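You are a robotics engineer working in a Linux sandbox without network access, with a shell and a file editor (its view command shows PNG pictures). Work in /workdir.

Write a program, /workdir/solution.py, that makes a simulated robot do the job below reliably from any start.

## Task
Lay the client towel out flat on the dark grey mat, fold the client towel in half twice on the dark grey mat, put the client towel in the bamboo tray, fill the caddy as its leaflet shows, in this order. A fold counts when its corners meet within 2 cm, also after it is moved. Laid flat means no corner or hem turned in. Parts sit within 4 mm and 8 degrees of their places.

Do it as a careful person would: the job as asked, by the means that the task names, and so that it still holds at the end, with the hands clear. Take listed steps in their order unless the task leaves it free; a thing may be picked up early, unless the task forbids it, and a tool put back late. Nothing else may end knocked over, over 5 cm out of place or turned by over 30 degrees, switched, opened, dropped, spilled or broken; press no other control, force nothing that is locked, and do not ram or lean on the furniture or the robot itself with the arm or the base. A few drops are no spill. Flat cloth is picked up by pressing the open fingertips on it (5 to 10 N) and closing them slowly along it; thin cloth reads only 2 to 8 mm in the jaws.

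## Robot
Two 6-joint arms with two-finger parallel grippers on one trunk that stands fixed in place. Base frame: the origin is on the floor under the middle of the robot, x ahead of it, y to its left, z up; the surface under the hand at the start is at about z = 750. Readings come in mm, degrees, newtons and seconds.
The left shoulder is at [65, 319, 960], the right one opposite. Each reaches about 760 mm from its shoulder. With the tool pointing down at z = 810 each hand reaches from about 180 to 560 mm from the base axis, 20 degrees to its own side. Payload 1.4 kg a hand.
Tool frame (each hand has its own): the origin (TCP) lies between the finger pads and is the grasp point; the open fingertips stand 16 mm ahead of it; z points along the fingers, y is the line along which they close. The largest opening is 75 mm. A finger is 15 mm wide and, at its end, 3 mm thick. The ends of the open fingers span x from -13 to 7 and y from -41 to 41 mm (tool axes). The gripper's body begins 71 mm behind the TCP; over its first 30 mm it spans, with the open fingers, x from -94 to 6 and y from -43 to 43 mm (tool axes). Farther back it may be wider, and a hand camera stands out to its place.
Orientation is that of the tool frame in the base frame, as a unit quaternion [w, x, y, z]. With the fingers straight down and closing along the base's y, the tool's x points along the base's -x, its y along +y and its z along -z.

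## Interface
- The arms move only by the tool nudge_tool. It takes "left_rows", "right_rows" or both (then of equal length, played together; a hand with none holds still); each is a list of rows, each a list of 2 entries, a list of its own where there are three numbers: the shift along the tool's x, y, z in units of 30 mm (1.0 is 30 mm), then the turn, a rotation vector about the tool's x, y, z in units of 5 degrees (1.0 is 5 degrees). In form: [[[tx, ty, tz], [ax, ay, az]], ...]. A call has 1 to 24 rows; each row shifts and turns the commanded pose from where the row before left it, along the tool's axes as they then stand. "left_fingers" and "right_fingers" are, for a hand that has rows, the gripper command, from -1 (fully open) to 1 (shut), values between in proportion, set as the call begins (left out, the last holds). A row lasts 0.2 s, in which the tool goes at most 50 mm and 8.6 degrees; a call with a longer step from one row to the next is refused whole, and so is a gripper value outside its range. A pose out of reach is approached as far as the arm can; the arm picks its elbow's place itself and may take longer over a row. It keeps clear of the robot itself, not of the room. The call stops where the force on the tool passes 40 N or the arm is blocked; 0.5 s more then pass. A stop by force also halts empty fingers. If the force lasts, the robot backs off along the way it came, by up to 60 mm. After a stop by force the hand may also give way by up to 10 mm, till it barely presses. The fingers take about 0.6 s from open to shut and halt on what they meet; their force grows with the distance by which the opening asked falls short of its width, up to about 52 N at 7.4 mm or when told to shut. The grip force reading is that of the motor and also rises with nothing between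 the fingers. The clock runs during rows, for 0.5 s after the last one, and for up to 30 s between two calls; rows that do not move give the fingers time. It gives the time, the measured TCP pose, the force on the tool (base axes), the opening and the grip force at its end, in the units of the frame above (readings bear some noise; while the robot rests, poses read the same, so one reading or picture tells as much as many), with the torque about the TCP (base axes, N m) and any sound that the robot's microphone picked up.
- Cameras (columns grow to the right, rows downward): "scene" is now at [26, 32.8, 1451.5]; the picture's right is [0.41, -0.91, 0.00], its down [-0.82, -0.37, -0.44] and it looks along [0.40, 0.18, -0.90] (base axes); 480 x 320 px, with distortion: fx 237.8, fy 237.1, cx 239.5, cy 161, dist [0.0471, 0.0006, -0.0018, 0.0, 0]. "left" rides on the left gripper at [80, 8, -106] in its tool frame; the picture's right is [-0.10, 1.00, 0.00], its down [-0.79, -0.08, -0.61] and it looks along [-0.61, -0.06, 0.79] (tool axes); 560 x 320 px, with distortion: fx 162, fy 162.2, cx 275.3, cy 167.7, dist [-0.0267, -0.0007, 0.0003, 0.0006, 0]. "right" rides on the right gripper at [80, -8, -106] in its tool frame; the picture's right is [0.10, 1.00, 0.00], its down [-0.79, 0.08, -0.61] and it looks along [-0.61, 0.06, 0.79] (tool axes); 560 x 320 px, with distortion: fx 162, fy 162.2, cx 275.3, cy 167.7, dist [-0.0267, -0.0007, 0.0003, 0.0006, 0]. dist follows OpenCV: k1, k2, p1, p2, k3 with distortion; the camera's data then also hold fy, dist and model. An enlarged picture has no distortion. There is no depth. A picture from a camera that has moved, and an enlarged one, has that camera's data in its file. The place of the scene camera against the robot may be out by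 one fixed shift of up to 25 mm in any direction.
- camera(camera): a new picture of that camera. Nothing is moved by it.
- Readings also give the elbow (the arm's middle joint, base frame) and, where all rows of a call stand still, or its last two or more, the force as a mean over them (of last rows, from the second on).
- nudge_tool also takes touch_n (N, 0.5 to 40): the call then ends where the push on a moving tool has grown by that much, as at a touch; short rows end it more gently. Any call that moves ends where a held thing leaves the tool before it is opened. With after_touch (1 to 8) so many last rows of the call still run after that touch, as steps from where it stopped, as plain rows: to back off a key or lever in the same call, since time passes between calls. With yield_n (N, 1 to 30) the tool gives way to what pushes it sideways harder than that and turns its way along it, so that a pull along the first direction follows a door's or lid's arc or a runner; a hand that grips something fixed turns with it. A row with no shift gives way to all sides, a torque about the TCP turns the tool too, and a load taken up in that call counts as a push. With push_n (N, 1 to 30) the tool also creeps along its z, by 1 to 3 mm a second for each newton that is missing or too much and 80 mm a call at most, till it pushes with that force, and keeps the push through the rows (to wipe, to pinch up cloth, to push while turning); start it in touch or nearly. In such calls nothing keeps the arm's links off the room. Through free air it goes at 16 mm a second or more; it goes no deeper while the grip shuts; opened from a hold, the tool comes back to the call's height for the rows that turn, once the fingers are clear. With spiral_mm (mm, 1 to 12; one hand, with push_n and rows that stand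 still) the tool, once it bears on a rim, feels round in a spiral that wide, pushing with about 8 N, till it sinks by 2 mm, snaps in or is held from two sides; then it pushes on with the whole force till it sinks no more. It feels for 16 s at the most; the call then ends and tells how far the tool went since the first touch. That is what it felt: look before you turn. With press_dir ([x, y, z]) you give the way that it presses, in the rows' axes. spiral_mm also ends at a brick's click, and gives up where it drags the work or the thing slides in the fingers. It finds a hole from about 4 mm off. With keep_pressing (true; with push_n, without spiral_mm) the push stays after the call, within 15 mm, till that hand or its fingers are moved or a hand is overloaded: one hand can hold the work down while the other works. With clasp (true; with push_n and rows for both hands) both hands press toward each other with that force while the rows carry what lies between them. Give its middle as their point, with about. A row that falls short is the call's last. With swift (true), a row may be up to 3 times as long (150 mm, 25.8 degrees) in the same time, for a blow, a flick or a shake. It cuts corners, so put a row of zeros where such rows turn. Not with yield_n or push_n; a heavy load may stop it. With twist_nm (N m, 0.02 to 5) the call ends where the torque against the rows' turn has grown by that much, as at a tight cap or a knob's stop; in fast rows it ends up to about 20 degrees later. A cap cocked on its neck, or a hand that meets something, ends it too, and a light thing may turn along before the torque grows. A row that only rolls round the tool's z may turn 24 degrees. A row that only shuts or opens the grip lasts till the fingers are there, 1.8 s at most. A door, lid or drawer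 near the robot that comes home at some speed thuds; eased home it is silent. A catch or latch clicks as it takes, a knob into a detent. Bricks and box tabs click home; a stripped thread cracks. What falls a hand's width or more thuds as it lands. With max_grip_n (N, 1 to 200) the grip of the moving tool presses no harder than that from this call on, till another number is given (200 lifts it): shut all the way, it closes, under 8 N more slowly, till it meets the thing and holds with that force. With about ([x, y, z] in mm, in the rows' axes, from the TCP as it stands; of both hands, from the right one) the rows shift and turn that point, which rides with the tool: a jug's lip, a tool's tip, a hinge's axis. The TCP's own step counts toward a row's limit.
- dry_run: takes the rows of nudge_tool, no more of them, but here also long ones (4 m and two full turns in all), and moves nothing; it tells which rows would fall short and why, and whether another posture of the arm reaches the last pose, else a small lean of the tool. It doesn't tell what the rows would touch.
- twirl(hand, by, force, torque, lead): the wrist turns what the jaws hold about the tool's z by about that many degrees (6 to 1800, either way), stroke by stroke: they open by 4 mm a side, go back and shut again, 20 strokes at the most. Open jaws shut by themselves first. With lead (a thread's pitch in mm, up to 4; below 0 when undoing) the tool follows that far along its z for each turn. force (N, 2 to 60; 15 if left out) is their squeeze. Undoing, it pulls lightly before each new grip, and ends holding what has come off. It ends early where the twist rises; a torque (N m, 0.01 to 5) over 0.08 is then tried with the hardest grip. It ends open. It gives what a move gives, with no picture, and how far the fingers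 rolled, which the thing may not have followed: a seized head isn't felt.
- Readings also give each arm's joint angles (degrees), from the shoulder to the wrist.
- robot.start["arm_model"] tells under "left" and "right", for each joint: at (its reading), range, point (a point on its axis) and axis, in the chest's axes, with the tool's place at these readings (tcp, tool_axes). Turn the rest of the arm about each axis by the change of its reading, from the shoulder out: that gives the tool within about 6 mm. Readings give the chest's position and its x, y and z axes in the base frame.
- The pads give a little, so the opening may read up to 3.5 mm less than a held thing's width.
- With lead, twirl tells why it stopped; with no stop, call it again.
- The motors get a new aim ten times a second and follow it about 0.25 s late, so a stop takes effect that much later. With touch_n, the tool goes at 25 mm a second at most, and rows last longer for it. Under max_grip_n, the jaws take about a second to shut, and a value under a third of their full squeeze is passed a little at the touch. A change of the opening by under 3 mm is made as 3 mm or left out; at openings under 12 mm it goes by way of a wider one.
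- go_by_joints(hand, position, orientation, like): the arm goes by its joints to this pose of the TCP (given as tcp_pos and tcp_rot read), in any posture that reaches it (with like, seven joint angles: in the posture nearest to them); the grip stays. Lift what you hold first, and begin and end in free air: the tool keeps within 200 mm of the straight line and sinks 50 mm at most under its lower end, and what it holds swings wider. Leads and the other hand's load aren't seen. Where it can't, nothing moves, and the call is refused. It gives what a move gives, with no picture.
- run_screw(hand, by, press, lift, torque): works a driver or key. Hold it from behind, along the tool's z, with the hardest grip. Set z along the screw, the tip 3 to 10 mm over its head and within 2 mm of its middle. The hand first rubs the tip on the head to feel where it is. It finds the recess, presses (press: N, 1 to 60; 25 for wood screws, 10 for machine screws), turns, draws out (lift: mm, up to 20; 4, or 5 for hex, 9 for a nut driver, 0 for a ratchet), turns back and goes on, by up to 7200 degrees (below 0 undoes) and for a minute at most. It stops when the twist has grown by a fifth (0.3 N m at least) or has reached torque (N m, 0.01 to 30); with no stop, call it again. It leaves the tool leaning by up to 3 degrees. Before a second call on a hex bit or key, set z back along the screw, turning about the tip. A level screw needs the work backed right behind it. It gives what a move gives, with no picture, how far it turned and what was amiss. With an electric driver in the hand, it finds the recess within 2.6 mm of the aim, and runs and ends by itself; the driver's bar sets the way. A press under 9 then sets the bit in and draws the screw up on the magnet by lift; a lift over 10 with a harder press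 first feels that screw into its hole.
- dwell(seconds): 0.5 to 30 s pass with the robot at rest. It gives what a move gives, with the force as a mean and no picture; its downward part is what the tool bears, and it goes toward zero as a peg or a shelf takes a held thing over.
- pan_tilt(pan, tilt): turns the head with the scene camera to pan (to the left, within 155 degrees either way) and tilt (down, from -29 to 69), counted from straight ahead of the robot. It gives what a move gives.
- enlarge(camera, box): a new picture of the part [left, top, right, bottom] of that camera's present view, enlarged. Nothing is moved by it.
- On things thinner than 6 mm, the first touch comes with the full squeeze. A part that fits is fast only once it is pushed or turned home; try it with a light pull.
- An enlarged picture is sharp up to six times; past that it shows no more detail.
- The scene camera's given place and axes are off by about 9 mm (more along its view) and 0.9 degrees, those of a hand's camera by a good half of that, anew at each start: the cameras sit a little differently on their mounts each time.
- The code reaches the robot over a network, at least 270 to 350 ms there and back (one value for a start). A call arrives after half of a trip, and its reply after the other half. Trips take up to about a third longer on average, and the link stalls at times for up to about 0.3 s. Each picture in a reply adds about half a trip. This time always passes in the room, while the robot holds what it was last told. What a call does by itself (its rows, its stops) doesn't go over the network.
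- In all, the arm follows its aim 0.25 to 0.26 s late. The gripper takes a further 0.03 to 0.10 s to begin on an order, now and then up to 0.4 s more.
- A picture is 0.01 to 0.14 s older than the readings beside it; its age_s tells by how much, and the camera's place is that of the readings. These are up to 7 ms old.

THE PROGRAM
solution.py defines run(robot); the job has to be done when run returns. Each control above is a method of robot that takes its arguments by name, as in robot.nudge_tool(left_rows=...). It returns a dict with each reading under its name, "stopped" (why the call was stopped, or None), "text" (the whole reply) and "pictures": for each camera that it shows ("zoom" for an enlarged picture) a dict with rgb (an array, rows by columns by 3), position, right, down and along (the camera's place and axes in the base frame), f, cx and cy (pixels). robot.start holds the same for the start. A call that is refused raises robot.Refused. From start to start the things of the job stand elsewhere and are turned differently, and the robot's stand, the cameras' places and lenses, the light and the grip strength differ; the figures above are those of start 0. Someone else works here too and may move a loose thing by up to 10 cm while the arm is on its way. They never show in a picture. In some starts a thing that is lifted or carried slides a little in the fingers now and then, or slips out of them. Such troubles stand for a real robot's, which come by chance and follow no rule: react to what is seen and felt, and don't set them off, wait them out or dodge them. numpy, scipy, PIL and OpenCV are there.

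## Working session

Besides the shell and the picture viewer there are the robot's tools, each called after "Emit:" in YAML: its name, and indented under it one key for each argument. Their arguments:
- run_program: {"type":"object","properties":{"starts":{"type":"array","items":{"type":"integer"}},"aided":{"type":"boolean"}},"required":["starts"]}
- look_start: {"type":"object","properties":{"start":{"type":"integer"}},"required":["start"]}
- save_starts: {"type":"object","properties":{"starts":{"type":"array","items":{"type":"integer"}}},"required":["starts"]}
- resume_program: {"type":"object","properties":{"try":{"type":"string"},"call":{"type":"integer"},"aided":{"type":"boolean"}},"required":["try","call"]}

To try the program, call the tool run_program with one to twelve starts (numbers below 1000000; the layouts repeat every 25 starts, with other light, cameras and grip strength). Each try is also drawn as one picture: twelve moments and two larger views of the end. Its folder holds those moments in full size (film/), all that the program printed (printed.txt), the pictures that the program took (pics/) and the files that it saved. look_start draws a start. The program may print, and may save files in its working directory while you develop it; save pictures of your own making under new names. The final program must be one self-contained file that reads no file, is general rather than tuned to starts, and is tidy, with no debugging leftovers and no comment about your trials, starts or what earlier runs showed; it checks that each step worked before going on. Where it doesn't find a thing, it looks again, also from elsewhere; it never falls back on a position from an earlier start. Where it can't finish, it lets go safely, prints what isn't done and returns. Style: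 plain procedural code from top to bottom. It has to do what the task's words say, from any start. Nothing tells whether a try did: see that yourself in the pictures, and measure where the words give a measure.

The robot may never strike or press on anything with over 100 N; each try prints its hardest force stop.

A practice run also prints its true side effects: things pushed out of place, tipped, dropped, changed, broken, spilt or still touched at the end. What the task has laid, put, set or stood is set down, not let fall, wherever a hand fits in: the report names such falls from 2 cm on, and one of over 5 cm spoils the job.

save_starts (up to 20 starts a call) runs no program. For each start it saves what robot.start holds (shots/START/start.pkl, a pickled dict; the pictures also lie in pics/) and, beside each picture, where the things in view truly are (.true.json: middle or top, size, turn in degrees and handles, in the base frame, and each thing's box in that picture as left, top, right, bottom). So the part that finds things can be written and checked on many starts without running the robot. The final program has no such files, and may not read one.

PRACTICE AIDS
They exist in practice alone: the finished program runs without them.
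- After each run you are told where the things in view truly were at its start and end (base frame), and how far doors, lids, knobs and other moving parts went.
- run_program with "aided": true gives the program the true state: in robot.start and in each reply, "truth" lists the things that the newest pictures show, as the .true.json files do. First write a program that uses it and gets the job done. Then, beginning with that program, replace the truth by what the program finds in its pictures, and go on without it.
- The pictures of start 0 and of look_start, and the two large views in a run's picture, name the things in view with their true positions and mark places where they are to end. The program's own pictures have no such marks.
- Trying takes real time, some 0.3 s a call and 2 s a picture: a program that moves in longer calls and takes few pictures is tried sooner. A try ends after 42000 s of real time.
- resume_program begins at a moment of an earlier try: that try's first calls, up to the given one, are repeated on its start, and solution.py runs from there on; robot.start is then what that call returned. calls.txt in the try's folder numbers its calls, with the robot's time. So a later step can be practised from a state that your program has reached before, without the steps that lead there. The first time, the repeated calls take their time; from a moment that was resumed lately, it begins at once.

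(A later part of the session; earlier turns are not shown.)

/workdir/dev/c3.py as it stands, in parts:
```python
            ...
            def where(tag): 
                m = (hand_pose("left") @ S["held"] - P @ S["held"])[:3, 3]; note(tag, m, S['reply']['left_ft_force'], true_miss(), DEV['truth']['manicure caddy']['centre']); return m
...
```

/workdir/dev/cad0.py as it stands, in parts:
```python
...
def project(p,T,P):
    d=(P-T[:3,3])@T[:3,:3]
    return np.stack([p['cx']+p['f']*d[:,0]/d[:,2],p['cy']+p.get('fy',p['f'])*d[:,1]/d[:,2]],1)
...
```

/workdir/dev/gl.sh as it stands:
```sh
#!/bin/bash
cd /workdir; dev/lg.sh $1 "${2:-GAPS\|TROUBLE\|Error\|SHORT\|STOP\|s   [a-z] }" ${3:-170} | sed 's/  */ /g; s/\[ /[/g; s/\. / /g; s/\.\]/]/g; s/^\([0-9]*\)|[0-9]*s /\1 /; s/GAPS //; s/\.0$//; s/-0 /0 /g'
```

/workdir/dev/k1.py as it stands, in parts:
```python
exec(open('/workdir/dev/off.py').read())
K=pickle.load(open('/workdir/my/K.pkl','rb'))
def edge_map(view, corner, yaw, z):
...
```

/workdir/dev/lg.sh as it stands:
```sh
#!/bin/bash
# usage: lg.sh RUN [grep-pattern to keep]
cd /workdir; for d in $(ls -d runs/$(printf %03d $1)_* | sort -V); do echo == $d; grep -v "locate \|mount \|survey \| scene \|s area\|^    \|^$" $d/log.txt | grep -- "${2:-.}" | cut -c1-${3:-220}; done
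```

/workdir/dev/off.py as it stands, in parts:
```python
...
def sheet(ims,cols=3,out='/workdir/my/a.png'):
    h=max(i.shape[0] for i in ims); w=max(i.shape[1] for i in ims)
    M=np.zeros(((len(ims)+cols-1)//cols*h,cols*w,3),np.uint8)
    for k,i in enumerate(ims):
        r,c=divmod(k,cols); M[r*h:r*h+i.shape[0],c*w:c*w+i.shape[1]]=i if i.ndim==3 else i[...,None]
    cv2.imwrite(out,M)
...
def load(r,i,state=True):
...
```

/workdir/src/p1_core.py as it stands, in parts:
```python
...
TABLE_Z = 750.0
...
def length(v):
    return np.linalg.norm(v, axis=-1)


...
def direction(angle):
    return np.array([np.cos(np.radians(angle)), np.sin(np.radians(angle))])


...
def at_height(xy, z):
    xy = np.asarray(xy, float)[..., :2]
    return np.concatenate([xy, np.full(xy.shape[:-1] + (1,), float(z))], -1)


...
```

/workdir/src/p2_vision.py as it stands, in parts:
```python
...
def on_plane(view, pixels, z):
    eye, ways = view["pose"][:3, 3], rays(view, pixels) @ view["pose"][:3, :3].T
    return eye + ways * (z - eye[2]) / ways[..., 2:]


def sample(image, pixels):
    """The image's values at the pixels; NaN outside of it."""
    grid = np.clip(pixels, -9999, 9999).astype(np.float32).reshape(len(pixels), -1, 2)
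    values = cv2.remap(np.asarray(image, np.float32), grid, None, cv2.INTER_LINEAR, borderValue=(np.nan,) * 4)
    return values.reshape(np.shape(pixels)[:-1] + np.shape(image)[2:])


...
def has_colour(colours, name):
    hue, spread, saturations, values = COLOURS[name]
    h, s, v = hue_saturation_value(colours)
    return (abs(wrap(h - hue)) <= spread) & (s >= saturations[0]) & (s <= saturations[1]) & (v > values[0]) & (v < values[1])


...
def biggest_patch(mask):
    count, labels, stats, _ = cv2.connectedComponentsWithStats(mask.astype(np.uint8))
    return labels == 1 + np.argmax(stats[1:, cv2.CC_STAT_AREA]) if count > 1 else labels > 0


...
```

```bash
cd /workdir && cat src/p7_parts.py && sed -n 1,120p src/p2_vision.py && cat dev/off.py dev/c2.py
```

```text
# ---------------------------------------------------------------- handling the caddy's parts

GRIP_HEIGHTS = {"bottle": (58, 29), "tube": (64, 46), "brush": (62, 26)}  # near the top, and near the middle
UPRIGHT_SLANTS = [20, 25, 15, 30, 10, 35, 40, 0, 45, 50]
RAISING_SLANTS = [-45, 55, -50, 50, -40, 60]
LYING_SLANTS = [90, -90, 100, -100, 80, -80, 110, -110, 70, -70, 120, -120, 60, -60, 130, -130]
PAD = 7.0  # how far ahead of the TCP a part's axis is held


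def grip_width(name, height):
    """The opening with which the fingers come down round a part."""
    heights, radii = PROFILES[PARTS[name][0]]
    return 2 * np.interp(np.arange(height - 12, height + 20), heights, radii).max() + 16


def grip_pose(T, height, slant, spin):
    """The tool on a part at the pose T: slant is the angle from the part's axis, spin the side from which it comes."""
    return T @ leaning_pose(UP * height, spin, slant * direction(spin), PAD)


def best_grip(name, T, height, slant):
    """The cost and the spin of the best grip of one kind on a part at the pose T; the cost is infinite if there is none."""
    points, solids = gripper_points(grip_width(name, height)), obstacles([name])
    middle = apply(T, UP * height)
    error = expected_error("left", leaning_pose(middle, outward("left", middle), 30 * direction(outward("left", middle))))[0]
    options = [(np.inf, 0)]
    for spin in range(0, 360, 10):
        G = grip_pose(T, height, slant, spin)
        hand = apply(G, points)
        if hand[:, 2].min() < TABLE_Z or hand[points[:, 2] < -60, 2].min() < BOARD_Z + 6:
            continue
        room = min(solve_arm("left", offset(shifted(G, lift * UP), -error))[1] for lift in (-5, 45))
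        if room > 5 and length(hand[:, :2] - [60, 300]).min() > 90:
            gap = clearance(hand, solids)
            if gap > 1.5:
                twist = abs(wrap(yaw_and_lean("left", G)[0] - outward("left", middle)))
                options.append((80 / min(room, 40) + 60 / min(gap, 15) + twist / 60 + 30 * abs(G[2, 1]), spin))
    return min(options)


def plan_transfer(name, goals, height, slants):
    """A grip that serves both where a part is and at the first possible goal, with the tool's pose at either end."""
    picks = {slant: best_grip(name, S["parts"][name], height, slant) for slant in slants}
    picks = {slant: pick for slant, pick in picks.items() if pick[0] < np.inf}
    for goal in goals if picks else []:
        places = {slant: best_grip(name, goal, height, slant) for slant in picks}
        slant = min(picks, key=lambda slant: picks[slant][0] + places[slant][0] + 0.3 * slants.index(slant))
        if places[slant][0] < np.inf:
            return {"height": height, "slant": slant, "goal": goal, "take": grip_pose(S["parts"][name], height, slant, picks[slant][1]),
                    "put": grip_pose(goal, height, slant, places[slant][1])}
    return None


def free_spots(name, least_y):
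    """Level places left of a line where there is room for a part, the roomiest and handiest first."""
    spots = grid((215, least_y), (500, S["mat"][1] + 520), 15)
    gaps = clearance(at_height(spots, TABLE_Z + 15)[:, None], obstacles([name, "board"]))
    from_edge = beyond_edge("board", BOARD_SIZE, spots)
    costs = abs(length(spots - [60, 300]) - 350) / 6 + abs(spots[:, 1] - S["mat"][1] - 60) / 20 - np.minimum(gaps, 110)
    chosen = []
    for k in np.argsort(costs):
        if len(chosen) < 6 and gaps[k] > 30 and abs(from_edge[k]) > 25 and all(length(spots[k] - spot) > 40 for spot in chosen):
            chosen.append(spots[k])
    return chosen


def lying_goals(name, spots):
    """Poses in which a part can be laid down so that it can then be stood up."""
    for spot in spots:
        for yaw in outward("left", spot) + np.array([-105, 105, -90, 90, -135, 135, 180, -60, 60]):
            T = resting_pose(name, spot, 90, yaw)
            if clearance(part_points(name, T), obstacles([name])) > 10 and any(
                    best_grip(name, T, GRIP_HEIGHTS[PARTS[name][0]][1], slant)[0] < 30 for slant in RAISING_SLANTS):
                yield T


def plan_step(name, goals):
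    """The next transfer that brings a part nearer to standing at one of the goals: stand it up, or turn it so that it can be."""
    top, middle = GRIP_HEIGHTS[PARTS[name][0]]
    spots = free_spots(name, S["mat"][1] - 100)
    standing = [resting_pose(name, spot) for spot in spots]
    if S["parts"][name][2, 2] > 0.95:
        return plan_transfer(name, goals, top, UPRIGHT_SLANTS) or plan_transfer(name, standing, top, UPRIGHT_SLANTS)
    return (plan_transfer(name, [goal for goal in goals if goal[2, 3] < HOLE_Z] + standing, middle, RAISING_SLANTS)
            or plan_transfer(name, lying_goals(name, spots), middle, LYING_SLANTS))


def measure_held(name, view):
    """Find where a part really sits in the fingers, from a picture of the left hand's camera."""
    if opening("left") < 8:
        raise Failed("the %s has slipped out of the fingers" % name)
    view = zoom(view, [part_points(name, shifted(hand_pose("left") @ S["held"], -slide * UP), 10) for slide in (0, 20)])
    view["image"], tool, held = view["bare"], to_world("left", view["reading"]), S["held"]
    scale = pixels_per_mm(view, apply(tool @ held, UP * 20))

    def setting(change):
        pads = pose(UP * PAD)
        return view["pose"], {name: tool @ offset(pads, change) @ np.linalg.inv(pads) @ held}

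    def oddness(change):
        return length(change[..., :3]) / 150 + np.minimum(abs(change[..., 4]) / 50, 0.1)

    def refined(change):
        reaches = [max(3, round(mm * scale)) for mm in (3, 2, 1.2, 0.8)]
        change = change + fit_edges([view], lambda more: setting(change + more), np.diag([1.5, 1.5, 1.5, 1, 1, 1]) ** 2, reaches)[0]
        T = setting(change)[1][name]
        return match_part(view, sharp, name, T, np.zeros((1, 3)))[0] - oddness(change), T

    rough, sharp = (part_cues(view, name, slack * scale, shaded=True) for slack in (1.2, 0.6))
    tries, shifts = [], np.insert(grid((-6, -4), (7, 5), 2), 1, 0, 1)
    for slide in range(0, 25, 8):
        for swing in range(-36, 37, 3):
            change = np.r_[-slide * tool[2, :3] * [1, 0, 1], 0, swing, 0]
            changes = change + np.c_[shifts, 0 * shifts]
            scores = match_part(view, rough, name, setting(change)[1][name], shifts @ tool[:3, :3].T) - oddness(changes)
            tries.append((scores.max(), changes[np.argmax(scores)]))
    tries.sort(key=lambda match: -match[0])
    score, T = best_of([refined(change) for _, change in [(0, np.zeros(6))] + tries[:4]])
    note("   held", difference(held, np.linalg.inv(tool) @ T), "w", opening("left")); tp("   held", name, T, score); save_part("held", view, name, T)  # dev
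    if score > 0.35:
        S["held"] = np.linalg.inv(tool) @ T


def sight_caddy(view, least):
    """Correct the caddy's place by a picture of the left hand. Gives what takes the world's places to the hand's."""
    view = zoom(view, box_around("caddy", 8))
    covariance = np.diag([0, 0, 0, 0, 0, 0, 3.0, 3, 2]) ** 2
    covariance[:6, :6] = expected_error("left", view["reading"])[1]
    tool = to_world("left", view["reading"])

    def setting(change):
        return offset(tool, change) @ S["mount"]["left"], {"caddy": S["caddy"] + change[6:]}

    change, _, counts = fit_edges([view], setting, covariance, (14, 9, 6, 4, 3))
    note("   caddy", change, counts)  # dev
    if counts["caddy"] < least:
        raise Failed("the caddy is not where it was")
    S["caddy"] = S["caddy"] + change[6:]
    save("caddy", dict(view, pose=setting(change)[0]), apply(frame_of("caddy", S["caddy"]), RIMS["caddy"][0][::3]))  # dev
    return tool @ np.linalg.inv(offset(tool, change))


def aligned(G, goal):
    """The tool pose nearest to G that puts the held part on its goal."""
    axis = (G @ S["held"])[:3, 2]
    R = turn(unit(np.cross(axis, goal[:3, 2])) * np.degrees(np.arccos(min(1, axis @ goal[:3, 2])))) @ G[:3, :3]
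    return pose(goal[:3, 3] - R @ S["held"][:3, 3], R)


def take_part(name, plan):
    """Close the fingers on a part and lift it. Its pose in the tool's frame is kept as "held"."""
    G, height = plan["take"], plan["height"]
    move({"left": [raised("left", G, 865), shifted(G, 40 * UP)]}, width=grip_width(name, height))
    come_down("left", shifted(G, 28 * UP), UP * PAD, 2.5)
    if move({"left": G}, step=5, soft=True, touch_n=12) and length(difference(G, hand_pose("left"))[:3]) > 6:
        raise Failed("the fingers met something on their way to the " + name)
    shift(["left"], 0, hold=6, width=0, max_grip_n=20 if name == "hand cream" else 40)
    note("grip", name, yaw_and_lean("left", G), difference(G, hand_pose("left")), "w", opening("left"))  # dev
    if not -8 < opening("left") - (grip_width(name, height) - 16) < 4:
        raise Failed("the fingers did not get hold of the " + name)
    S["held"] = np.linalg.inv(hand_pose("left")) @ S["parts"].pop(name)
    S["held"][1, 3] -= apply(S["held"], UP * height)[1]
    shift(["left"], 45 * UP, step=10)


def lower_into_hole(P, feel):
    """Lower the held part, if asked feeling round for the hole when it meets the rim. Returns whether the tool got down to P."""
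    for height in (13, 8, -1.5):
        shift(["left"], min(0, P[2, 3] + height - S["goal"]["left"][2, 3]) * UP, step=2.5)
        miss = (hand_pose("left") @ S["held"] - P @ S["held"])[:3, 3]
        note("   lowered", height, miss, S["reply"]["left_ft_force"], true_miss())  # dev
        if miss[2] > max(height, 2) + 3.5 and feel:
            shift(["left"], 0, hold=3, push_n=6, spiral_mm=6, press_dir=(-hand_pose("left")[2, :3]).tolist())
            return lower_into_hole(P, False)
        if miss[2] > max(height, 2) + 3.5 or length(miss[:2]) > 15:
            return False
    return True


def release_part(name, T):
    shift(["left"], 0, hold=2, width=opening("left") + 16)
    S["parts"][name], S["held"] = T, None
    shift(["left"], 45 * UP, step=10)


def set_down(name, goal, G):
    travel("left", drawn_back(G, 915), z=CARRY_Z)
    view = look("left")
    locate_hand(view)
    measure_held(name, view)
    P = aligned(G, goal)
    move({"left": [raised("left", P, 915), shifted(P, 25 * UP)]})
    come_down("left", shifted(P, 7 * UP), S["held"][:3, 3], 4)
    move({"left": shifted(P, -3 * UP)}, step=2.5)
    release_part(name, goal)


def put_aside(name, height):
    """Set the held part down at a free spot, standing or lying as its seat in the fingers allows."""
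    slant, spots = heading(-S["held"][[2, 0], 2]), free_spots(name, S["mat"][1] - 100)
    for goal in chain([resting_pose(name, spot) for spot in spots], lying_goals(name, spots)):
        cost, spin = best_grip(name, goal, height, slant)
        if cost < np.inf:
            return set_down(name, goal, grip_pose(goal, height, slant, spin))


def set_in_hole(name, G):
    move({"left": raised("left", S["goal"]["left"], CARRY_Z)})
    for nudge, feel in ((0, False), (0, False), (-2.5, False), (2.5, False), (0, True)):
        travel("left", drawn_back(G, 920), z=920)
        view = look("left")
        locate_hand(view)
        measure_held(name, view)
        P = aligned(G, sight_caddy(view, 30) @ hole_pose(name))
        move({"left": [raised("left", P, 920), shifted(P, 45 * UP)]}, step=20)
        come_down("left", shifted(P, 30 * UP), S["held"][:3, 3], 3)
        view = look("left")
        measure_held(name, view)
        P = shifted(aligned(G, sight_caddy(view, 10) @ hole_pose(name)), nudge * unit(at_height(P[:3, 0], 0)))
        come_down("left", shifted(P, 21.5 * UP), S["held"][:3, 3], 1)
        if lower_into_hole(P, feel):
            release_part(name, hole_pose(name))
            if not sits_in_hole(zoom(look("left"), part_points(name, hole_pose(name), 15)), name):
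                raise Failed("the %s does not stand in its hole" % name)
            return
    raise Failed("the %s did not go into its hole" % name)


def advance_part(name, goals):
    """Look at a part from near by and make one transfer with it. Returns whether it has reached one of the goals."""
    DEV["part"] = name  # dev
    plan, middle = plan_step(name, goals), middle_of(name)
    out = outward("left", middle)
    travel("left", drawn_back(plan["take"] if plan else leaning_pose(middle, out, 25 * direction(out)), 895), width=75)
    T = sight_part(name, S["parts"][name])
    if T is None:
        raise Failed("the %s is not where it was" % name)
    S["parts"][name], earlier = T, plan
    plan = plan_step(name, goals)
    if plan is None:
        raise Failed("there is no room to grip the " + name)
    note("plan", name, plan["height"], plan["slant"], yaw_and_lean("left", plan["take"]), plan["goal"][:3, 3], plan["goal"][:3, 2], yaw_and_lean("left", plan["put"]))  # dev
    if earlier is None or length(difference(earlier["take"], plan["take"])) > 25:
        travel("left", drawn_back(plan["take"], 895))
        locate_hand(look("left"))
    take_part(name, plan)
    try:
        if plan["goal"][2, 3] == HOLE_Z:
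            set_in_hole(name, plan["put"])
        else:
            set_down(name, plan["goal"], plan["put"])
    except Failed:
        if S["held"] is not None and opening("left") > 8:
            put_aside(name, plan["height"])
        raise
    return any(plan["goal"] is goal for goal in goals)


def back_off(trouble):
    """After a mishap: open the hands where they are and raise them."""
    print("Looking again, because", trouble)
    note("TROUBLE", trouble)  # dev
    S["held"] = None
    for hand in SIDE:
        if S["goal"][hand][2, 3] < TRAVEL_Z or opening(hand) < 35:
            shift([hand], 0, hold=2, width=min(75, opening(hand) + 16))
            move({hand: raised(hand, S["goal"][hand], TRAVEL_Z)}, step=15)


def fill_caddy():
    mishaps = dict.fromkeys(PARTS, 0)
    for _ in range(14):
        find_parts()
        if len(S["placed"]) == len(PARTS):
            return
        for name in sorted(set(S["parts"]) - S["placed"], key=lambda name: (mishaps[name] // 2, list(PARTS).index(name))):
            try:
                if not any(advance_part(name, [hole_pose(name)]) for _ in range(5)):
                    raise Failed("the %s could not be brought to the caddy" % name)
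                result(name)  # dev
            except Failed as trouble:
                mishaps[name] += 1
                back_off(trouble)
                break
    raise Failed("not in the caddy: " + ", ".join(name for name in PARTS if name not in S["placed"]))


def clear_mat():
    """Stand the parts that are on the mat, where the towel would sweep over them, out of its way."""
    for _ in range(5):
        find_parts()
        S["heap"] = towel_outline(look("scene"), TABLE_Z + 20)
        names = [name for name in S["parts"] if middle_of(name)[1] < S["mat"][1] + (235 if S["parts"][name][2, 2] > 0.95 else 265)]
        if not names:
            break
        try:
            for name in names:
                for _ in range(4):
                    if advance_part(name, [resting_pose(name, spot) for spot in free_spots(name, S["mat"][1] + 310)]):
                        break
        except Failed as trouble:
            back_off(trouble)
    S["heap"] = None

# ---------------------------------------------------------------- pictures

def given_pose(picture):
    U, _, V = np.linalg.svd(np.c_[picture["right"], picture["down"], picture["along"]])
    return pose(picture["position"], U @ V)


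def prepare(camera, picture):
    """Add the camera's pose in the world and the colours relative to the table top to a picture."""
    view = dict(picture, camera=camera)
    if camera == "scene":
        view["pose"] = S["scene_fix"] @ given_pose(picture)
    else:
        view["reading"] = given_pose(picture) @ np.linalg.inv(S["given_mount"][camera])
        view["pose"] = to_world(camera, view["reading"]) @ S["mount"][camera]
    view["image"] = cv2.GaussianBlur(picture["rgb"].astype(np.float32), (0, 0), 0.8)
    if camera not in S["white"]:
        x, y = np.meshgrid(np.arange(250, 750, 8), np.arange(-350, 350, 8))
        colours = sample(view["image"], project(view, at_height(np.c_[x.ravel(), y.ravel()], TABLE_Z)))
        colours = colours[colours.min(1) > 0.7 * colours.max(1)]
        level = colours.sum(1) / np.percentile(colours.sum(1), 93)
        S["white"][camera] = np.median(colours[level > 0.75], 0)
        if S["white"][camera].max() > 240:  # overexposed: go by the mat
            S["white"][camera] = np.median(colours[(level > 0.35) & (level < 0.75)], 0) / [.505, .53, .568]
    view["image"] /= S["white"][camera]
    view["bare"] = view["image"].copy()
    if camera != "scene":
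        view["image"][gripper_mask(view)] = np.nan
    return view


def gripper_mask(view):
    """The pixels of a hand's picture that its own gripper covers."""
    half = opening(view["camera"]) / 2
    parts = [[[x, y, z] for x, z in ((10, -69), (10, -110), (-94, -69), (-94, -170)) for y in (-46, 46)]]
    for sign in (1, -1):
        parts += [[[x, sign * (half + y), z] for z, back, thick in FINGER[k:k + 2] for x in (7.5, back) for y in (-1.5, thick + 1.5)]
                  for k in range(len(FINGER) - 1)]
    mask = np.zeros(view["rgb"].shape[:2], np.uint8)
    for part in parts:
        cv2.fillConvexPoly(mask, cv2.convexHull(project(view, part, S["mount"][view["camera"]]).astype(np.int32)), 1)
    return cv2.dilate(mask, np.ones((3, 3), np.uint8)) > 0


def project(view, points, camera_pose=None):
    T = view["pose"] if camera_pose is None else camera_pose
    local = (np.asarray(points, float) - T[:3, 3]) @ T[:3, :3]
    flat = local[..., :2] / np.maximum(local[..., 2:], 1.0)
    if view.get("dist") is not None:
        k1, k2, p1, p2 = view["dist"][:4]
        x, y = np.clip(flat[..., 0], -3, 3), np.clip(flat[..., 1], -3, 3)
        r2 = np.minimum(x * x + y * y, 7.0)
        skew = np.stack([2 * p1 * x * y + p2 * (r2 + 2 * x * x), p1 * (r2 + 2 * y * y) + 2 * p2 * x * y], -1)
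        flat = flat * (1 + k1 * r2 + k2 * r2 * r2)[..., None] + skew
    return flat * [view["f"], view.get("fy", view["f"])] + [view["cx"], view["cy"]]


def rays(view, pixels):
    """Directions through pixels, in the camera's own axes."""
    K = np.array([[view["f"], 0, view["cx"]], [0, view.get("fy", view["f"]), view["cy"]], [0, 0, 1]])
    dist = np.zeros(5) if view.get("dist") is None else np.asarray(view["dist"], float)
    flat = cv2.undistortPoints(np.asarray(pixels, float).reshape(-1, 1, 2), K, dist)
    return at_height(flat.reshape(np.shape(pixels)), 1)


def on_plane(view, pixels, z):
    eye, ways = view["pose"][:3, 3], rays(view, pixels) @ view["pose"][:3, :3].T
    return eye + ways * (z - eye[2]) / ways[..., 2:]


def sample(image, pixels):
    """The image's values at the pixels; NaN outside of it."""
    grid = np.clip(pixels, -9999, 9999).astype(np.float32).reshape(len(pixels), -1, 2)
    values = cv2.remap(np.asarray(image, np.float32), grid, None, cv2.INTER_LINEAR, borderValue=(np.nan,) * 4)
    return values.reshape(np.shape(pixels)[:-1] + np.shape(image)[2:])


def hue_saturation_value(colours):
    flat = np.nan_to_num(np.asarray(colours, np.float32)).reshape(-1, 1, 3)
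    return np.moveaxis(cv2.cvtColor(flat, cv2.COLOR_RGB2HSV).reshape(np.shape(colours)), -1, 0)


def has_colour(colours, name):
    hue, spread, saturations, values = COLOURS[name]
    h, s, v = hue_saturation_value(colours)
    return (abs(wrap(h - hue)) <= spread) & (s >= saturations[0]) & (s <= saturations[1]) & (v > values[0]) & (v < values[1])


def shows(view, colours, name):
    """Like has_colour, but allows for the caddy's top being burnt out in a bright picture."""
    burnt = (name == "caddy") & (np.nan_to_num(colours[..., 0]) * S["white"][view["camera"]][0] > 247)
    return has_colour(colours, name) | burnt


COLOURS = {  # hue, its spread, range of saturation, range of brightness
    "mat": (0, 180, (0, .3), (.22, .72)),
    "table": (0, 180, (0, .13), (.68, 9)),
    "caddy": (335, 28, (.1, .42), (.85, 9)),
    "pink": (340, 35, (.08, .55), (.15, 9)),
    "tray": (33, 16, (.3, .9), (.25, 9)),
    "towel": (168, 22, (.22, 1), (.1, 9)),
    "board": (48, 30, (.05, .25), (.65, 9)),
    "white": (0, 180, (0, .15), (.55, 9)),
    "grey": (0, 180, (0, .2), (.18, 9)),
    "red": (355, 14, (.5, 1), (.15, 9)),
    "black": (0, 180, (0, .45), (0, .33)),
    "blue": (215, 16, (.35, 1), (.15, 9)),
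    "amber": (38, 13, (.48, 1), (.2, 9)),
    "copper": (18, 14, (.25, .7), (.2, 9)),
    "purple": (283, 24, (.22, .75), (.15, 9)),
}


def biggest_patch(mask):
    count, labels, stats, _ = cv2.connectedComponentsWithStats(mask.astype(np.uint8))
    return labels == 1 + np.argmax(stats[1:, cv2.CC_STAT_AREA]) if count > 1 else labels > 0


def rectangle_rim(size, spacing, inset):
import pickle,glob,sys,os,time
for f in sorted(glob.glob('/workdir/src/p*.py')): exec(compile(open(f).read(),f,'exec'))
np.set_printoptions(precision=1, suppress=True, linewidth=200)
VERB=[True]
def note(*a):
    if VERB[0]: print(*a)
def init_off(start):
    S.clear(); S.update(reply=start,sightings={h:[] for h in SIDE},error_fit={},white={},scene_fix=np.eye(4))
    S['given_mount']={h:np.linalg.inv(read_pose(h))@given_pose(start['pictures'][h]) for h in SIDE}; S['mount']=dict(S['given_mount'])
def show(view,names=('mat','caddy','tray'),pts=None,txt=''):
    m=np.ascontiguousarray(view['rgb'][...,::-1])
    for n in names:
        P,N,z=RIMS[n]
        for u in project(view,apply(flat_pose(S[n],z),P)):
            if abs(u).max()<2000 and 0<=u[0]<m.shape[1]-1 and 0<=u[1]<m.shape[0]-1: m[int(u[1]+.5),int(u[0]+.5)]=(0,0,255)
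        for u in find_edges(view,view['pose'],n,S[n],8)[1]: m[int(u[1]+.5),int(u[0]+.5)]=(0,255,0)
    if pts is not None:
        for u in pts: cv2.circle(m,(int(u[0]),int(u[1])),3,(255,0,255))
    cv2.putText(m,txt,(3,12),0,.45,(0,0,255))
    return m
def sheet(ims,cols=3,out='/workdir/my/a.png'):
    h=max(i.shape[0] for i in ims); w=max(i.shape[1] for i in ims)
    M=np.zeros(((len(ims)+cols-1)//cols*h,cols*w,3),np.uint8)
    for k,i in enumerate(ims):
        r,c=divmod(k,cols); M[r*h:r*h+i.shape[0],c*w:c*w+i.shape[1]]=i if i.ndim==3 else i[...,None]
    cv2.imwrite(out,M)
def classes(view):
    m=np.zeros(view['rgb'].shape,np.uint8)
    for n,c in dict(mat=(120,60,60),table=(200,200,200),caddy=(255,0,255),tray=(0,160,255),towel=(160,200,0)).items(): m[has_colour(view['image'],n)]=c
    return m
if os.path.exists('/workdir/my/a.png'): os.remove('/workdir/my/a.png')
DEV=dict(truth={},calls=0)
np.set_printoptions(legacy='1.25')
def record(*a): pass
def keep(*a): pass
def save(*a): pass
def tw(*a): pass
def rdir(r):
    a,b=r.split('_'); return '/workdir/runs/%03d_start%s'%(int(a),b)
def load(r,i,state=True):
    d=pickle.load(open(rdir(r)+'/v/%d.pkl'%int(i),'rb'))
    if state:
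        S.clear(); S.update(d['S'],error_fit={})
        for h in SIDE:
            if S['sightings'][h]:
                seen=S['sightings'][h]
                K=np.block([[wa@error_covariance(a,b)@wb.T for b,wb,_ in seen] for a,wa,_ in seen])
                S['error_fit'][h]=np.linalg.inv(K+np.eye(len(K))),np.concatenate([v for _,_,v in seen])
    S['reply']=d['S']['reply']; DEV['truth']=d['truth']
    return prepare(d['view']['camera'],d['view'])
def ids(r): return sorted(int(os.path.basename(f)[:-4]) for f in glob.glob(rdir(r)+'/v/*.pkl'))
def bgr(v): return np.ascontiguousarray(v['rgb'][...,::-1])
def true_frame(): return flat_pose(S['mat'], 0) @ np.linalg.inv(flat_pose(DEV['truth']['dark grey mat']['top'][:2] + [0], 0))
def true_corners(): return apply(true_frame(), DEV['truth']['client towel']['own_corners'])
TN={'base coat':'base coat bottle','cherry polish':'cherry polish bottle','top coat':'top coat bottle','nail prep':'nail prep bottle','brush':'nail dusting brush','hand cream':'hand cream tube','oil':'small oil bottle'}
def true_mid(n): return apply(true_frame(),DEV['truth'][TN.get(n,n)]['centre'])
def draw(m,v,n,T,c=(0,255,0),k=1):
    for u in project(v,apply(T,silhouette(n,apply(np.linalg.inv(T),v['pose'][:3,3]))[0][::2]))*k+(k-1)/2:
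        if 0<=u[0]<m.shape[1]-1 and 0<=u[1]<m.shape[0]-1: m[int(u[1]+.5),int(u[0]+.5)]=c
def tp(*a): pass
def save_part(*a): pass
def true_miss(): return ''

def run(robot):
    begin(robot)
    try:
        survey_table()
        y = S["mat"][1]
        calibrate_hand("left", [(300, y + 50, 920, 0, 0), (380, y + 300, 930, 35, 0), (480, y, 900, 0, 15),
                                (380, y + 80, 900, -70, 0), (380, y - 80, 900, 60, 0)])
        checkpoint('cal'); clear_mat(); checkpoint('clear')
        S["heap"] = towel_outline(look("scene"), TABLE_Z + 20)
        fill_caddy(); note('DONE')
    except Exception:
        note(traceback.format_exc()[-600:])
```

```bash
cd /workdir && dev/gl.sh 76 "GAPS fold2\|GAPS tug\|GAPS tray\|TUG" 130 | head -60
```

```text
== runs/076_start25
467 fold2 [260 425] [-7 8] [3 16] [-4 -4] z [3 8 12 25] max 16
476 TUG [1.3 18.7]
488 tugged [261 429] [-7 7] [4 3] [-6 7] z [3 8 13 20] max 10
524 tray [279 -126] [-6 4] [9 16] [-10 -10] z [7 12 17 25] max 18
== runs/076_start26
449 fold2 [313 414] [-9 0] [-5 9] [3 2] z [3 7 16 22] max 13
458 TUG [-6.9 9.7]
470 tugged [314 409] [-8 5] [2 -1] [-4 16] z [3 8 11 17] max 16
506 tray [346 -119] [-9 2] [4 10] [-7 -3] z [7 11 17 24] max 11
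== runs/076_start27
445 fold2 [305 424] [-9 -5] [6 31] [-10 -22] z [3 6 9 20] max 31
454 TUG [5.6 31.2]
467 tugged [306 427] [-9 -5] [-2 6] [-3 4] z [3 7 10 21] max 16
503 tray [338 -119] [-12 -10] [5 23] [-12 -21] z [7 11 16 24] max 24
== runs/076_start28
== runs/076_start29
459 fold2 [260 392] [17 9] [-8 14] [15 -5] z [3 10 14 25] max 19
468 TUG [-7.2 19 ]
480 tugged [262 398] [16 8] [2 10] [5 -1] z [3 9 14 26] max 18
489 TUG [2.4 14.7]
501 tugged [263 401] [16 8] [-1 6] [8 3] z [3 9 14 23] max 18
536 tray [293 -124] [13 2] [4 18] [-2 -16] z [7 14 18 25] max 23
== runs/076_start30
== runs/076_start31
== runs/076_start33
== runs/076_start34
590 fold2 [269 293] [-8 2] [-2 21] [0 -6] z [3 8 14 22] max 21
== runs/076_start35
415 fold2 [307 418] [-8 3] [0 18] [-6 -3] z [3 8 13 20] max 18
424 TUG [1.3 17 ]
437 tugged [312 436] [-7 4] [8 25] [-12 -10] z [3 8 14 20] max 26
446 TUG [8.3 24.3]
458 tugged [320 446] [-7 5] [12 20] [-15 -4] z [3 8 14 19] max 23
494 tray [327 -125] [-7 2] [9 23] [-14 -18] z [7 13 20 24] max 25
== runs/076_start36
361 fold2 [287 441] [-9 1] [-25 11] [24 5] z [3 10 16 24] max 33
370 TUG [-27.3 8.7]
382 tugged [287 444] [-9 3] [0 12] [-1 6] z [3 9 15 22] max 18
391 TUG [-2.3 9 ]
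404 tugged [288 445] [-9 4] [1 11] [-1 8] z [3 10 15 22] max 19
442 tray [303 -135] [-10 1] [3 21] [-5 -2] z [7 13 17 25] max 21
== runs/076_start41
351 fold2 [288 392] [-10 -3] [-13 20] [11 -11] z [3 9 14 22] max 23
360 TUG [-14.8 20.5]
373 tugged [288 396] [-10 -3] [8 8] [-8 -0] z [3 8 14 21] max 15
382 TUG [4.9 9.8]
395 tugged [290 398] [-10 -3] [-1 -2] [0 8] z [3 8 14 22] max 15
430 tray [309 -136] [-7 1] [1 10] [-1 -4] z [7 13 17 27] max 10
```

```bash
cd /workdir && cat > dev/k2.py <<'E'
exec(open('/workdir/dev/off.py').read())
K=pickle.load(open('/workdir/my/K.pkl','rb'))
def top_corner(view, corner, yaw, z):
    steps = np.arange(-15, 80, 0.5)
    ground = corner + np.stack(np.meshgrid(steps, steps, indexing="ij"), -1) @ direction(yaw - np.array([0, 90])).T
    colours = np.log(sample(view["image"], project(view, at_height(ground, z))) + 0.03)
    colours[..., 0] = 2 * (colours[..., 0] - colours[..., 1])
    slopes = np.nan_to_num(np.stack(np.gradient(cv2.GaussianBlur(colours[..., :2], (0, 0), 0.7), axis=(0, 1)), -1))
    sides = []
    for side in (0, 90):
        scores = []
        for angle in side + np.arange(-28, 29, 4):
            line = np.zeros((97, 97))
            line[tuple(np.round(48 + np.arange(2, 46) * direction(angle)[:, None]).astype(int))] = 1
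            edge = np.clip((length(slopes @ direction(angle + 90)) - length(slopes @ direction(angle))) / THR, 0, 1)
            scores.append(cv2.filter2D(edge, -1, line / line.sum(), borderType=cv2.BORDER_CONSTANT))
        sides.append(np.max(scores, 0))
    score = np.minimum(*sides)
    pick = np.where(score > LEV, steps[:, None] + steps + 20 * (sides[0] + sides[1]), -99)
    k = np.unravel_index(np.argmax(pick), pick.shape)
    return ground[k], score[k], k, score, slopes
THR=float(sys.argv[1]); LEV=float(sys.argv[2]); ims=[]
for k in K:
    out=[]
    for v in k['views']:
        z=TABLE_Z+(27 if 'k3' in k['name'] else 23)
        p,s,ij,score,g=top_corner(v,k['c'],0,z)
        t=on_plane(v,project(v,k['C'][3:]+[0,0,2]),z)[0,:2]
        out+=[(p-t).round(),round(s,2)]
        e=length(g); m=np.zeros(e.shape[:2]+(3,),np.uint8); m[...,2]=np.clip(e[...,0]*3000,0,255); m[...,1]=np.clip(e[...,1]*3000,0,255); m[...,0]=(score>LEV)*255
        cv2.circle(m,(int(ij[1]),int(ij[0])),4,(255,255,255)); cv2.putText(m,k['name'],(2,11),0,.4,(255,255,255)); ims.append(m)
    print(k['name'],*out,'z',k['C'][3,2]-750)
sheet(ims,10)
E
python3 dev/k2.py 0.02 0.65
```

```text
68_5 k2 275 [ -8. 131.] 0.94 [-18. 149.] 0.98 z 38.0
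68_5 k3 307 [ 2. -3.] 0.99 [ 4. -2.] 0.81 z 24.0
69_5 k3 306 [ 2. -4.] 0.98 [ 2. -2.] 0.96 z 26.0
70_5 k3 321 [ 1. -3.] 0.97 [ 3. -1.] 1.0 z 24.0
76_25 k2 475 [ 0. -0.] 1.0 [-0. -1.] 0.97 z 25.0
76_25 k4 496 [  8. -42.] 0.71 [ 1. -1.] 0.84 z 20.0
76_25 k3 530 [ 2. -3.] 1.0 [ 4. -2.] 0.93 z 25.0
76_26 k2 457 [ -2. -13.] 0.95 [  1. -15.] 0.99 z 22.0
76_26 k4 478 [ -1. -12.] 0.92 [  1. -14.] 0.98 z 17.0
76_26 k3 512 [  3. -14.] 0.98 [  4. -13.] 0.99 z 24.0
76_27 k2 453 [ 2. -2.] 0.99 [ 4. -3.] 0.92 z 20.0
76_27 k4 475 [ 1. -2.] 1.0 [ 3. -3.] 0.98 z 21.0
76_27 k3 509 [ 3. -2.] 0.98 [ 8. -2.] 0.74 z 24.0
76_29 k2 467 [-0. -2.] 1.0 [ 1. -1.] 0.91 z 25.0
76_29 k4 488 [ -2. -48.] 0.71 [2. 0.] 0.81 z 26.0
76_29 k4 509 [ -3. -40.] 0.66 [ -1. -42.] 0.8 z 23.0
76_29 k3 542 [ 0. -4.] 1.0 [ 3. -5.] 0.87 z 25.0
76_35 k2 423 [1. 1.] 0.99 [ 2. -0.] 1.0 z 20.0
76_35 k4 445 [  5. -36.] 0.85 [ 2. -0.] 0.95 z 20.0
76_35 k4 466 [ -0. -47.] 0.91 [ -0. -42.] 0.66 z 19.0
76_35 k3 500 [ 1. -3.] 0.98 [ 2. -3.] 0.99 z 24.0
76_36 k2 369 [ 1. -2.] 0.98 [ 2. -3.] 0.72 z 24.0
76_36 k4 390 [  3. -42.] 0.79 [ 4. -4.] 0.99 z 22.0
76_36 k4 412 [  3. -41.] 0.81 [ 4. -2.] 0.98 z 22.0
76_36 k3 448 [ 3. -3.] 0.98 [ 7. -3.] 0.87 z 25.0
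76_41 k2 359 [ 3. -1.] 0.99 [ 3. -1.] 0.97 z 22.0
76_41 k4 381 [ 2. -3.] 0.95 [ 4. -3.] 0.96 z 21.0
76_41 k4 403 [ 2. -3.] 0.99 [ -3. -47.] 0.76 z 22.0
76_41 k3 436 [ 2. -4.] 1.0 [ 2. -3.] 1.0 z 27.0
```

View /workdir/my/a.png

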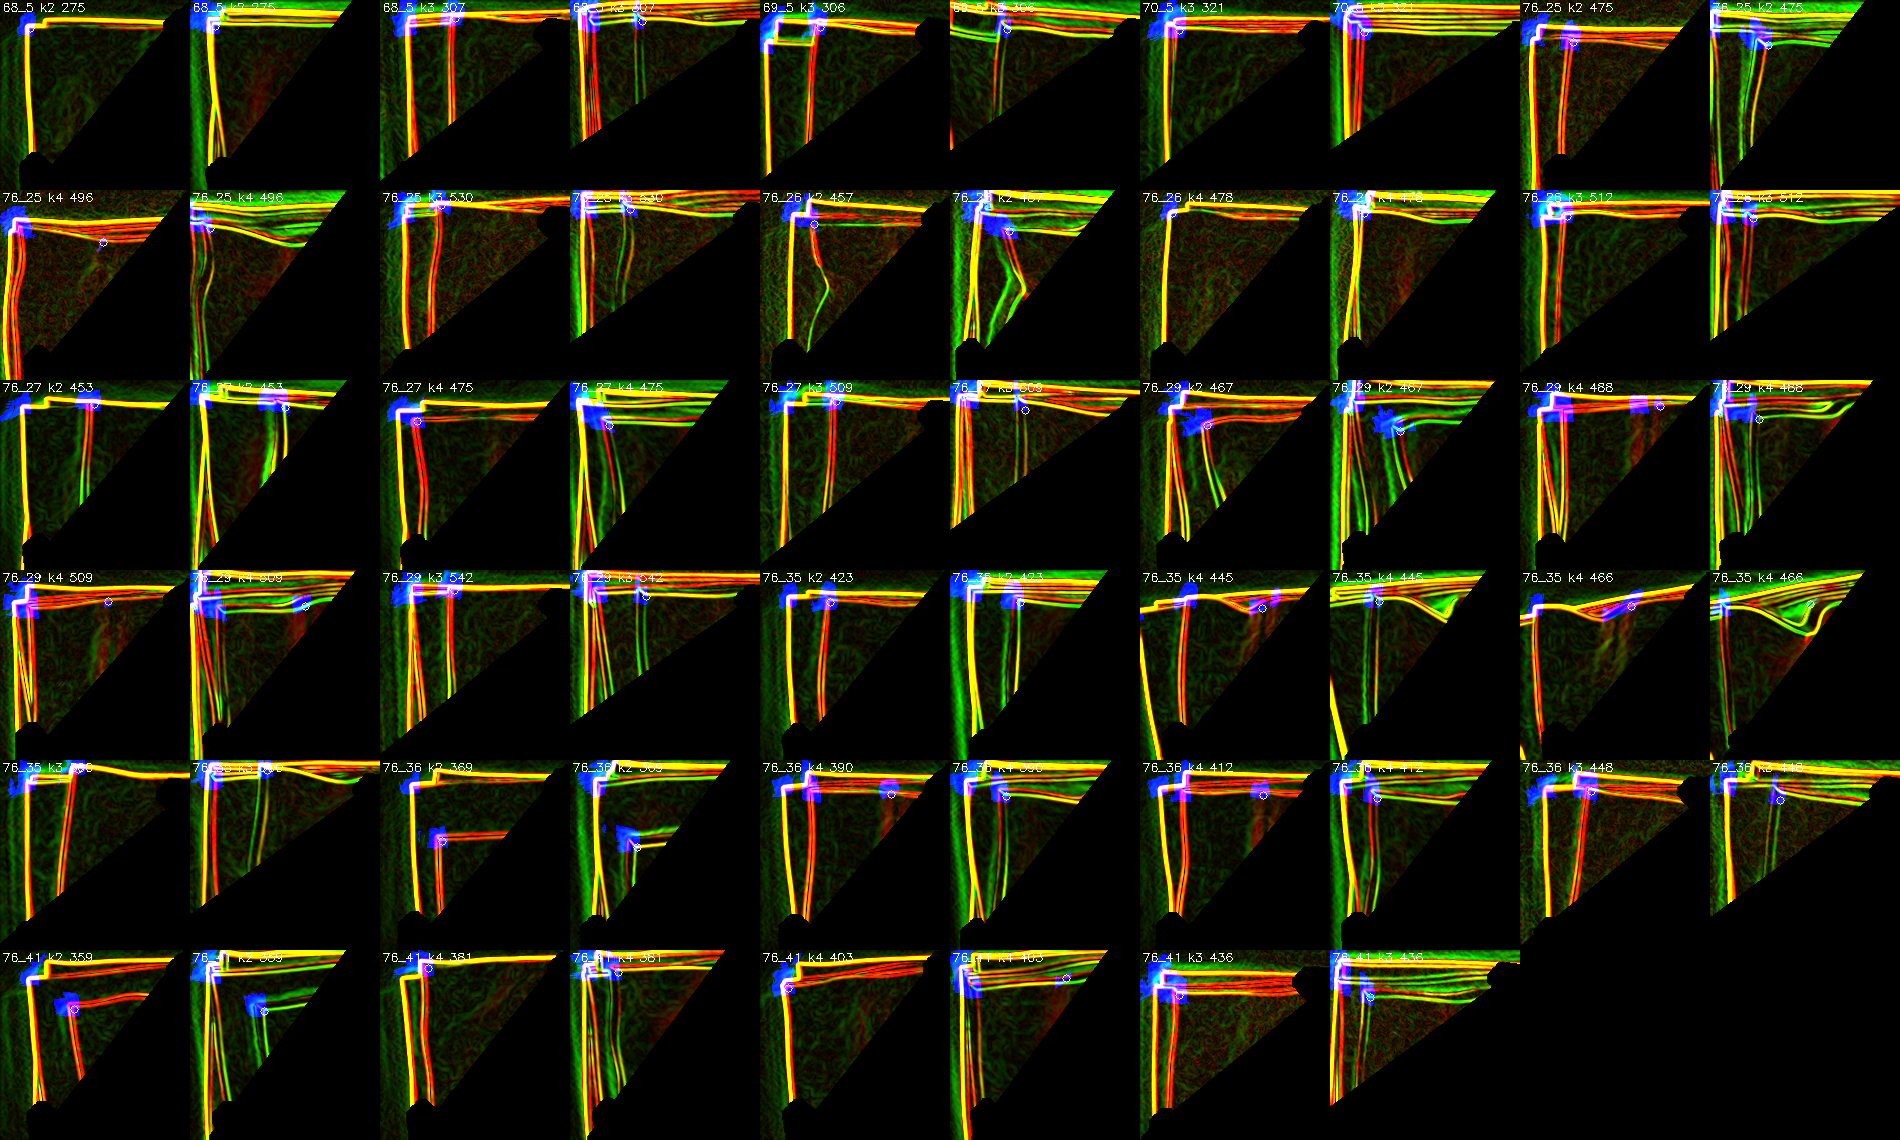

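```bash
cd /workdir && cat > dev/k2.py <<'E'
exec(open('/workdir/dev/off.py').read())
K=pickle.load(open('/workdir/my/K.pkl','rb'))
def stack_corners(view, corner, yaw, z):
    steps = np.arange(-20, 80, 0.5)
    ground = corner + np.stack(np.meshgrid(steps, steps, indexing="ij"), -1) @ direction(yaw - np.array([0, 90])).T
    red, green, _ = np.moveaxis(np.log(sample(view["image"], project(view, at_height(ground, z + 23))) + 0.03), -1, 0)
    slopes = np.nan_to_num(np.stack(np.gradient(np.dstack([2 * (red - green), green]), axis=(0, 1)), -1))
    slopes = gaussian_filter(slopes, 0.7, axes=(0, 1)) - gaussian_filter(slopes, SG, axes=(0, 1))
    sides = []
    for side in (0, 90):
        scores = []
        for angle in side + np.arange(-28, 29, 4):
            ray = np.zeros((97, 97))
            ray[tuple(np.round(48 + np.arange(2, 46) * direction(angle)[:, None]).astype(int))] = 1
            edge = np.clip((length(slopes @ direction(angle + 90)) - length(slopes @ direction(angle))) / THR, 0, 1)
            scores.append(cv2.filter2D(edge, -1, ray / ray.sum(), borderType=cv2.BORDER_CONSTANT))
        sides.append(np.max(scores, 0))
    score = np.minimum(*sides)
    pick = np.where(score > LEV, steps[:, None] + steps + 40 * (sides[0] + sides[1]), -99)
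    k = np.unravel_index(np.argmax(pick), pick.shape)
    cloth = ground[biggest_patch(cv2.morphologyEx(has_colour(sample(view["image"], project(view, at_height(ground, z + 10))), "towel").astype(np.uint8), cv2.MORPH_OPEN, np.ones((3, 3), np.uint8)))]
    low = cloth[np.argmax(cloth @ direction(yaw + np.array([110, 160])), 0)]
    far = steps[:, None] + steps > steps[k[0]] + steps[k[1]] + 15
    return np.r_[[ground[k]], low], score[k], score[far].max()
from scipy.ndimage import gaussian_filter
THR=float(sys.argv[1]); LEV=float(sys.argv[2]); SG=float(sys.argv[3])
for k in K:
    v=k['views'][0]
    z=TABLE_Z+(4 if 'k3' in k['name'] else 0)
    P,s,s2=stack_corners(v,k['c'],0,z); C=k['C'][:,:2]
    print(k['name'],(P[0]-C[3]).round(),'%.2f %.2f'%(s,s2),'by',(P[1:].mean(0)-P[0]).round(),'true',(C[:3].mean(0)-C[3]).round(),'gap %d true %d'%(length(P[:,None]-P).max(),length(C[:,None]-C).max()),'low %d true %d'%(length(P[1]-P[2]),length(C[:3,None]-C[:3]).max()))
E
python3 dev/k2.py 0.015 0.75 2.5; python3 -c "import scipy; print(scipy.__version__)"
```

```text
68_5 k2 275 [ -3. 113.] 0.95 0.28 by [-0. -1.] true [ -4. 106.] gap 1 true 113 low 0 true 12
68_5 k3 307 [ 2. -4.] 0.97 0.25 by [ 2. 22.] true [ 7. 21.] gap 22 true 22 low 0 true 6
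69_5 k3 306 [ 3. -5.] 0.96 0.26 by [ 5. 24.] true [ 6. 12.] gap 28 true 31 low 13 true 31
70_5 k3 321 [ 2. -4.] 0.95 0.20 by [-2.  2.] true [ 1. -0.] gap 5 true 8 low 5 true 8
76_25 k2 475 [ 1. -1.] 1.00 0.43 by [-2. 15.] true [ 1. 11.] gap 17 true 16 low 7 true 12
76_25 k4 496 [ 1. -2.] 0.99 0.45 by [0. 3.] true [ 3. -1.] gap 6 true 10 low 6 true 10
76_25 k3 530 [ 4. -3.] 0.99 0.46 by [ 1. 15.] true [ 8. 13.] gap 15 true 18 low 0 true 7
76_26 k2 457 [ -2. -13.] 0.97 0.43 by [-7.  4.] true [-7.  2.] gap 12 true 13 low 12 true 13
76_26 k4 478 [  1. -12.] 0.93 0.43 by [-3. -5.] true [ 1. -9.] gap 11 true 16 low 11 true 15
76_26 k3 512 [  4. -13.] 0.99 0.21 by [-1.  7.] true [3. 6.] gap 9 true 10 low 8 true 9
76_27 k2 453 [ 2. -1.] 1.00 0.35 by [ 2. 32.] true [ 6. 23.] gap 32 true 31 low 0 true 14
76_27 k4 475 [ 2. -4.] 0.95 0.29 by [-4.  8.] true [-2. -2.] gap 9 true 15 low 1 true 15
76_27 k3 509 [ 3. -1.] 0.98 0.38 by [ 1. 17.] true [ 6. 18.] gap 23 true 24 low 12 true 15
76_29 k2 467 [ 1. -3.] 0.98 0.32 by [-11.  12.] true [-7. 11.] gap 17 true 19 low 11 true 19
76_29 k4 488 [ 4. -4.] 0.96 0.29 by [-5.  9.] true [3. 7.] gap 12 true 17 low 11 true 17
76_29 k4 509 [ 3. -4.] 0.97 0.26 by [-7.  5.] true [-0.  3.] gap 11 true 17 low 11 true 17
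76_29 k3 542 [ 1. -3.] 1.00 0.39 by [-0. 18.] true [ 7. 17.] gap 17 true 23 low 0 true 13
76_35 k2 423 [-0.  1.] 1.00 0.39 by [ 1. 16.] true [1. 9.] gap 17 true 18 low 1 true 16
76_35 k4 445 [2. 0.] 1.00 0.34 by [ 4. 18.] true [ 8. 16.] gap 25 true 26 low 12 true 15
76_35 k4 466 [ 2. -1.] 1.00 0.38 by [5. 7.] true [12. 11.] gap 18 true 23 low 18 true 16
76_35 k3 500 [ 1. -1.] 1.00 0.31 by [ 7. 20.] true [10. 20.] gap 23 true 24 low 4 true 7
76_36 k2 369 [ 1. -4.] 0.98 0.29 by [-30.   6.] true [-27.   1.] gap 34 true 33 low 16 true 17
76_36 k4 390 [ 3. -4.] 0.98 0.35 by [-6.  8.] true [-2.  1.] gap 16 true 18 low 16 true 18
76_36 k4 412 [ 3. -3.] 0.99 0.29 by [-6.  5.] true [-2. -0.] gap 18 true 19 low 18 true 19
76_36 k3 448 [ 4. -3.] 0.96 0.34 by [-3. 12.] true [1. 9.] gap 21 true 21 low 19 true 19
76_41 k2 359 [ 2. -1.] 1.00 0.31 by [-18.  13.] true [-15.  12.] gap 24 true 23 low 13 true 14
76_41 k4 381 [ 0. -2.] 1.00 0.44 by [3. 3.] true [5. 2.] gap 14 true 14 low 14 true 14
76_41 k4 403 [ 2. -4.] 1.00 0.32 by [-6. -5.] true [-3. -7.] gap 14 true 14 low 12 true 12
76_41 k3 436 [ 3. -4.] 0.98 0.43 by [-5.  8.] true [-2.  6.] gap 11 true 10 low 9 true 8
1.16.1
```

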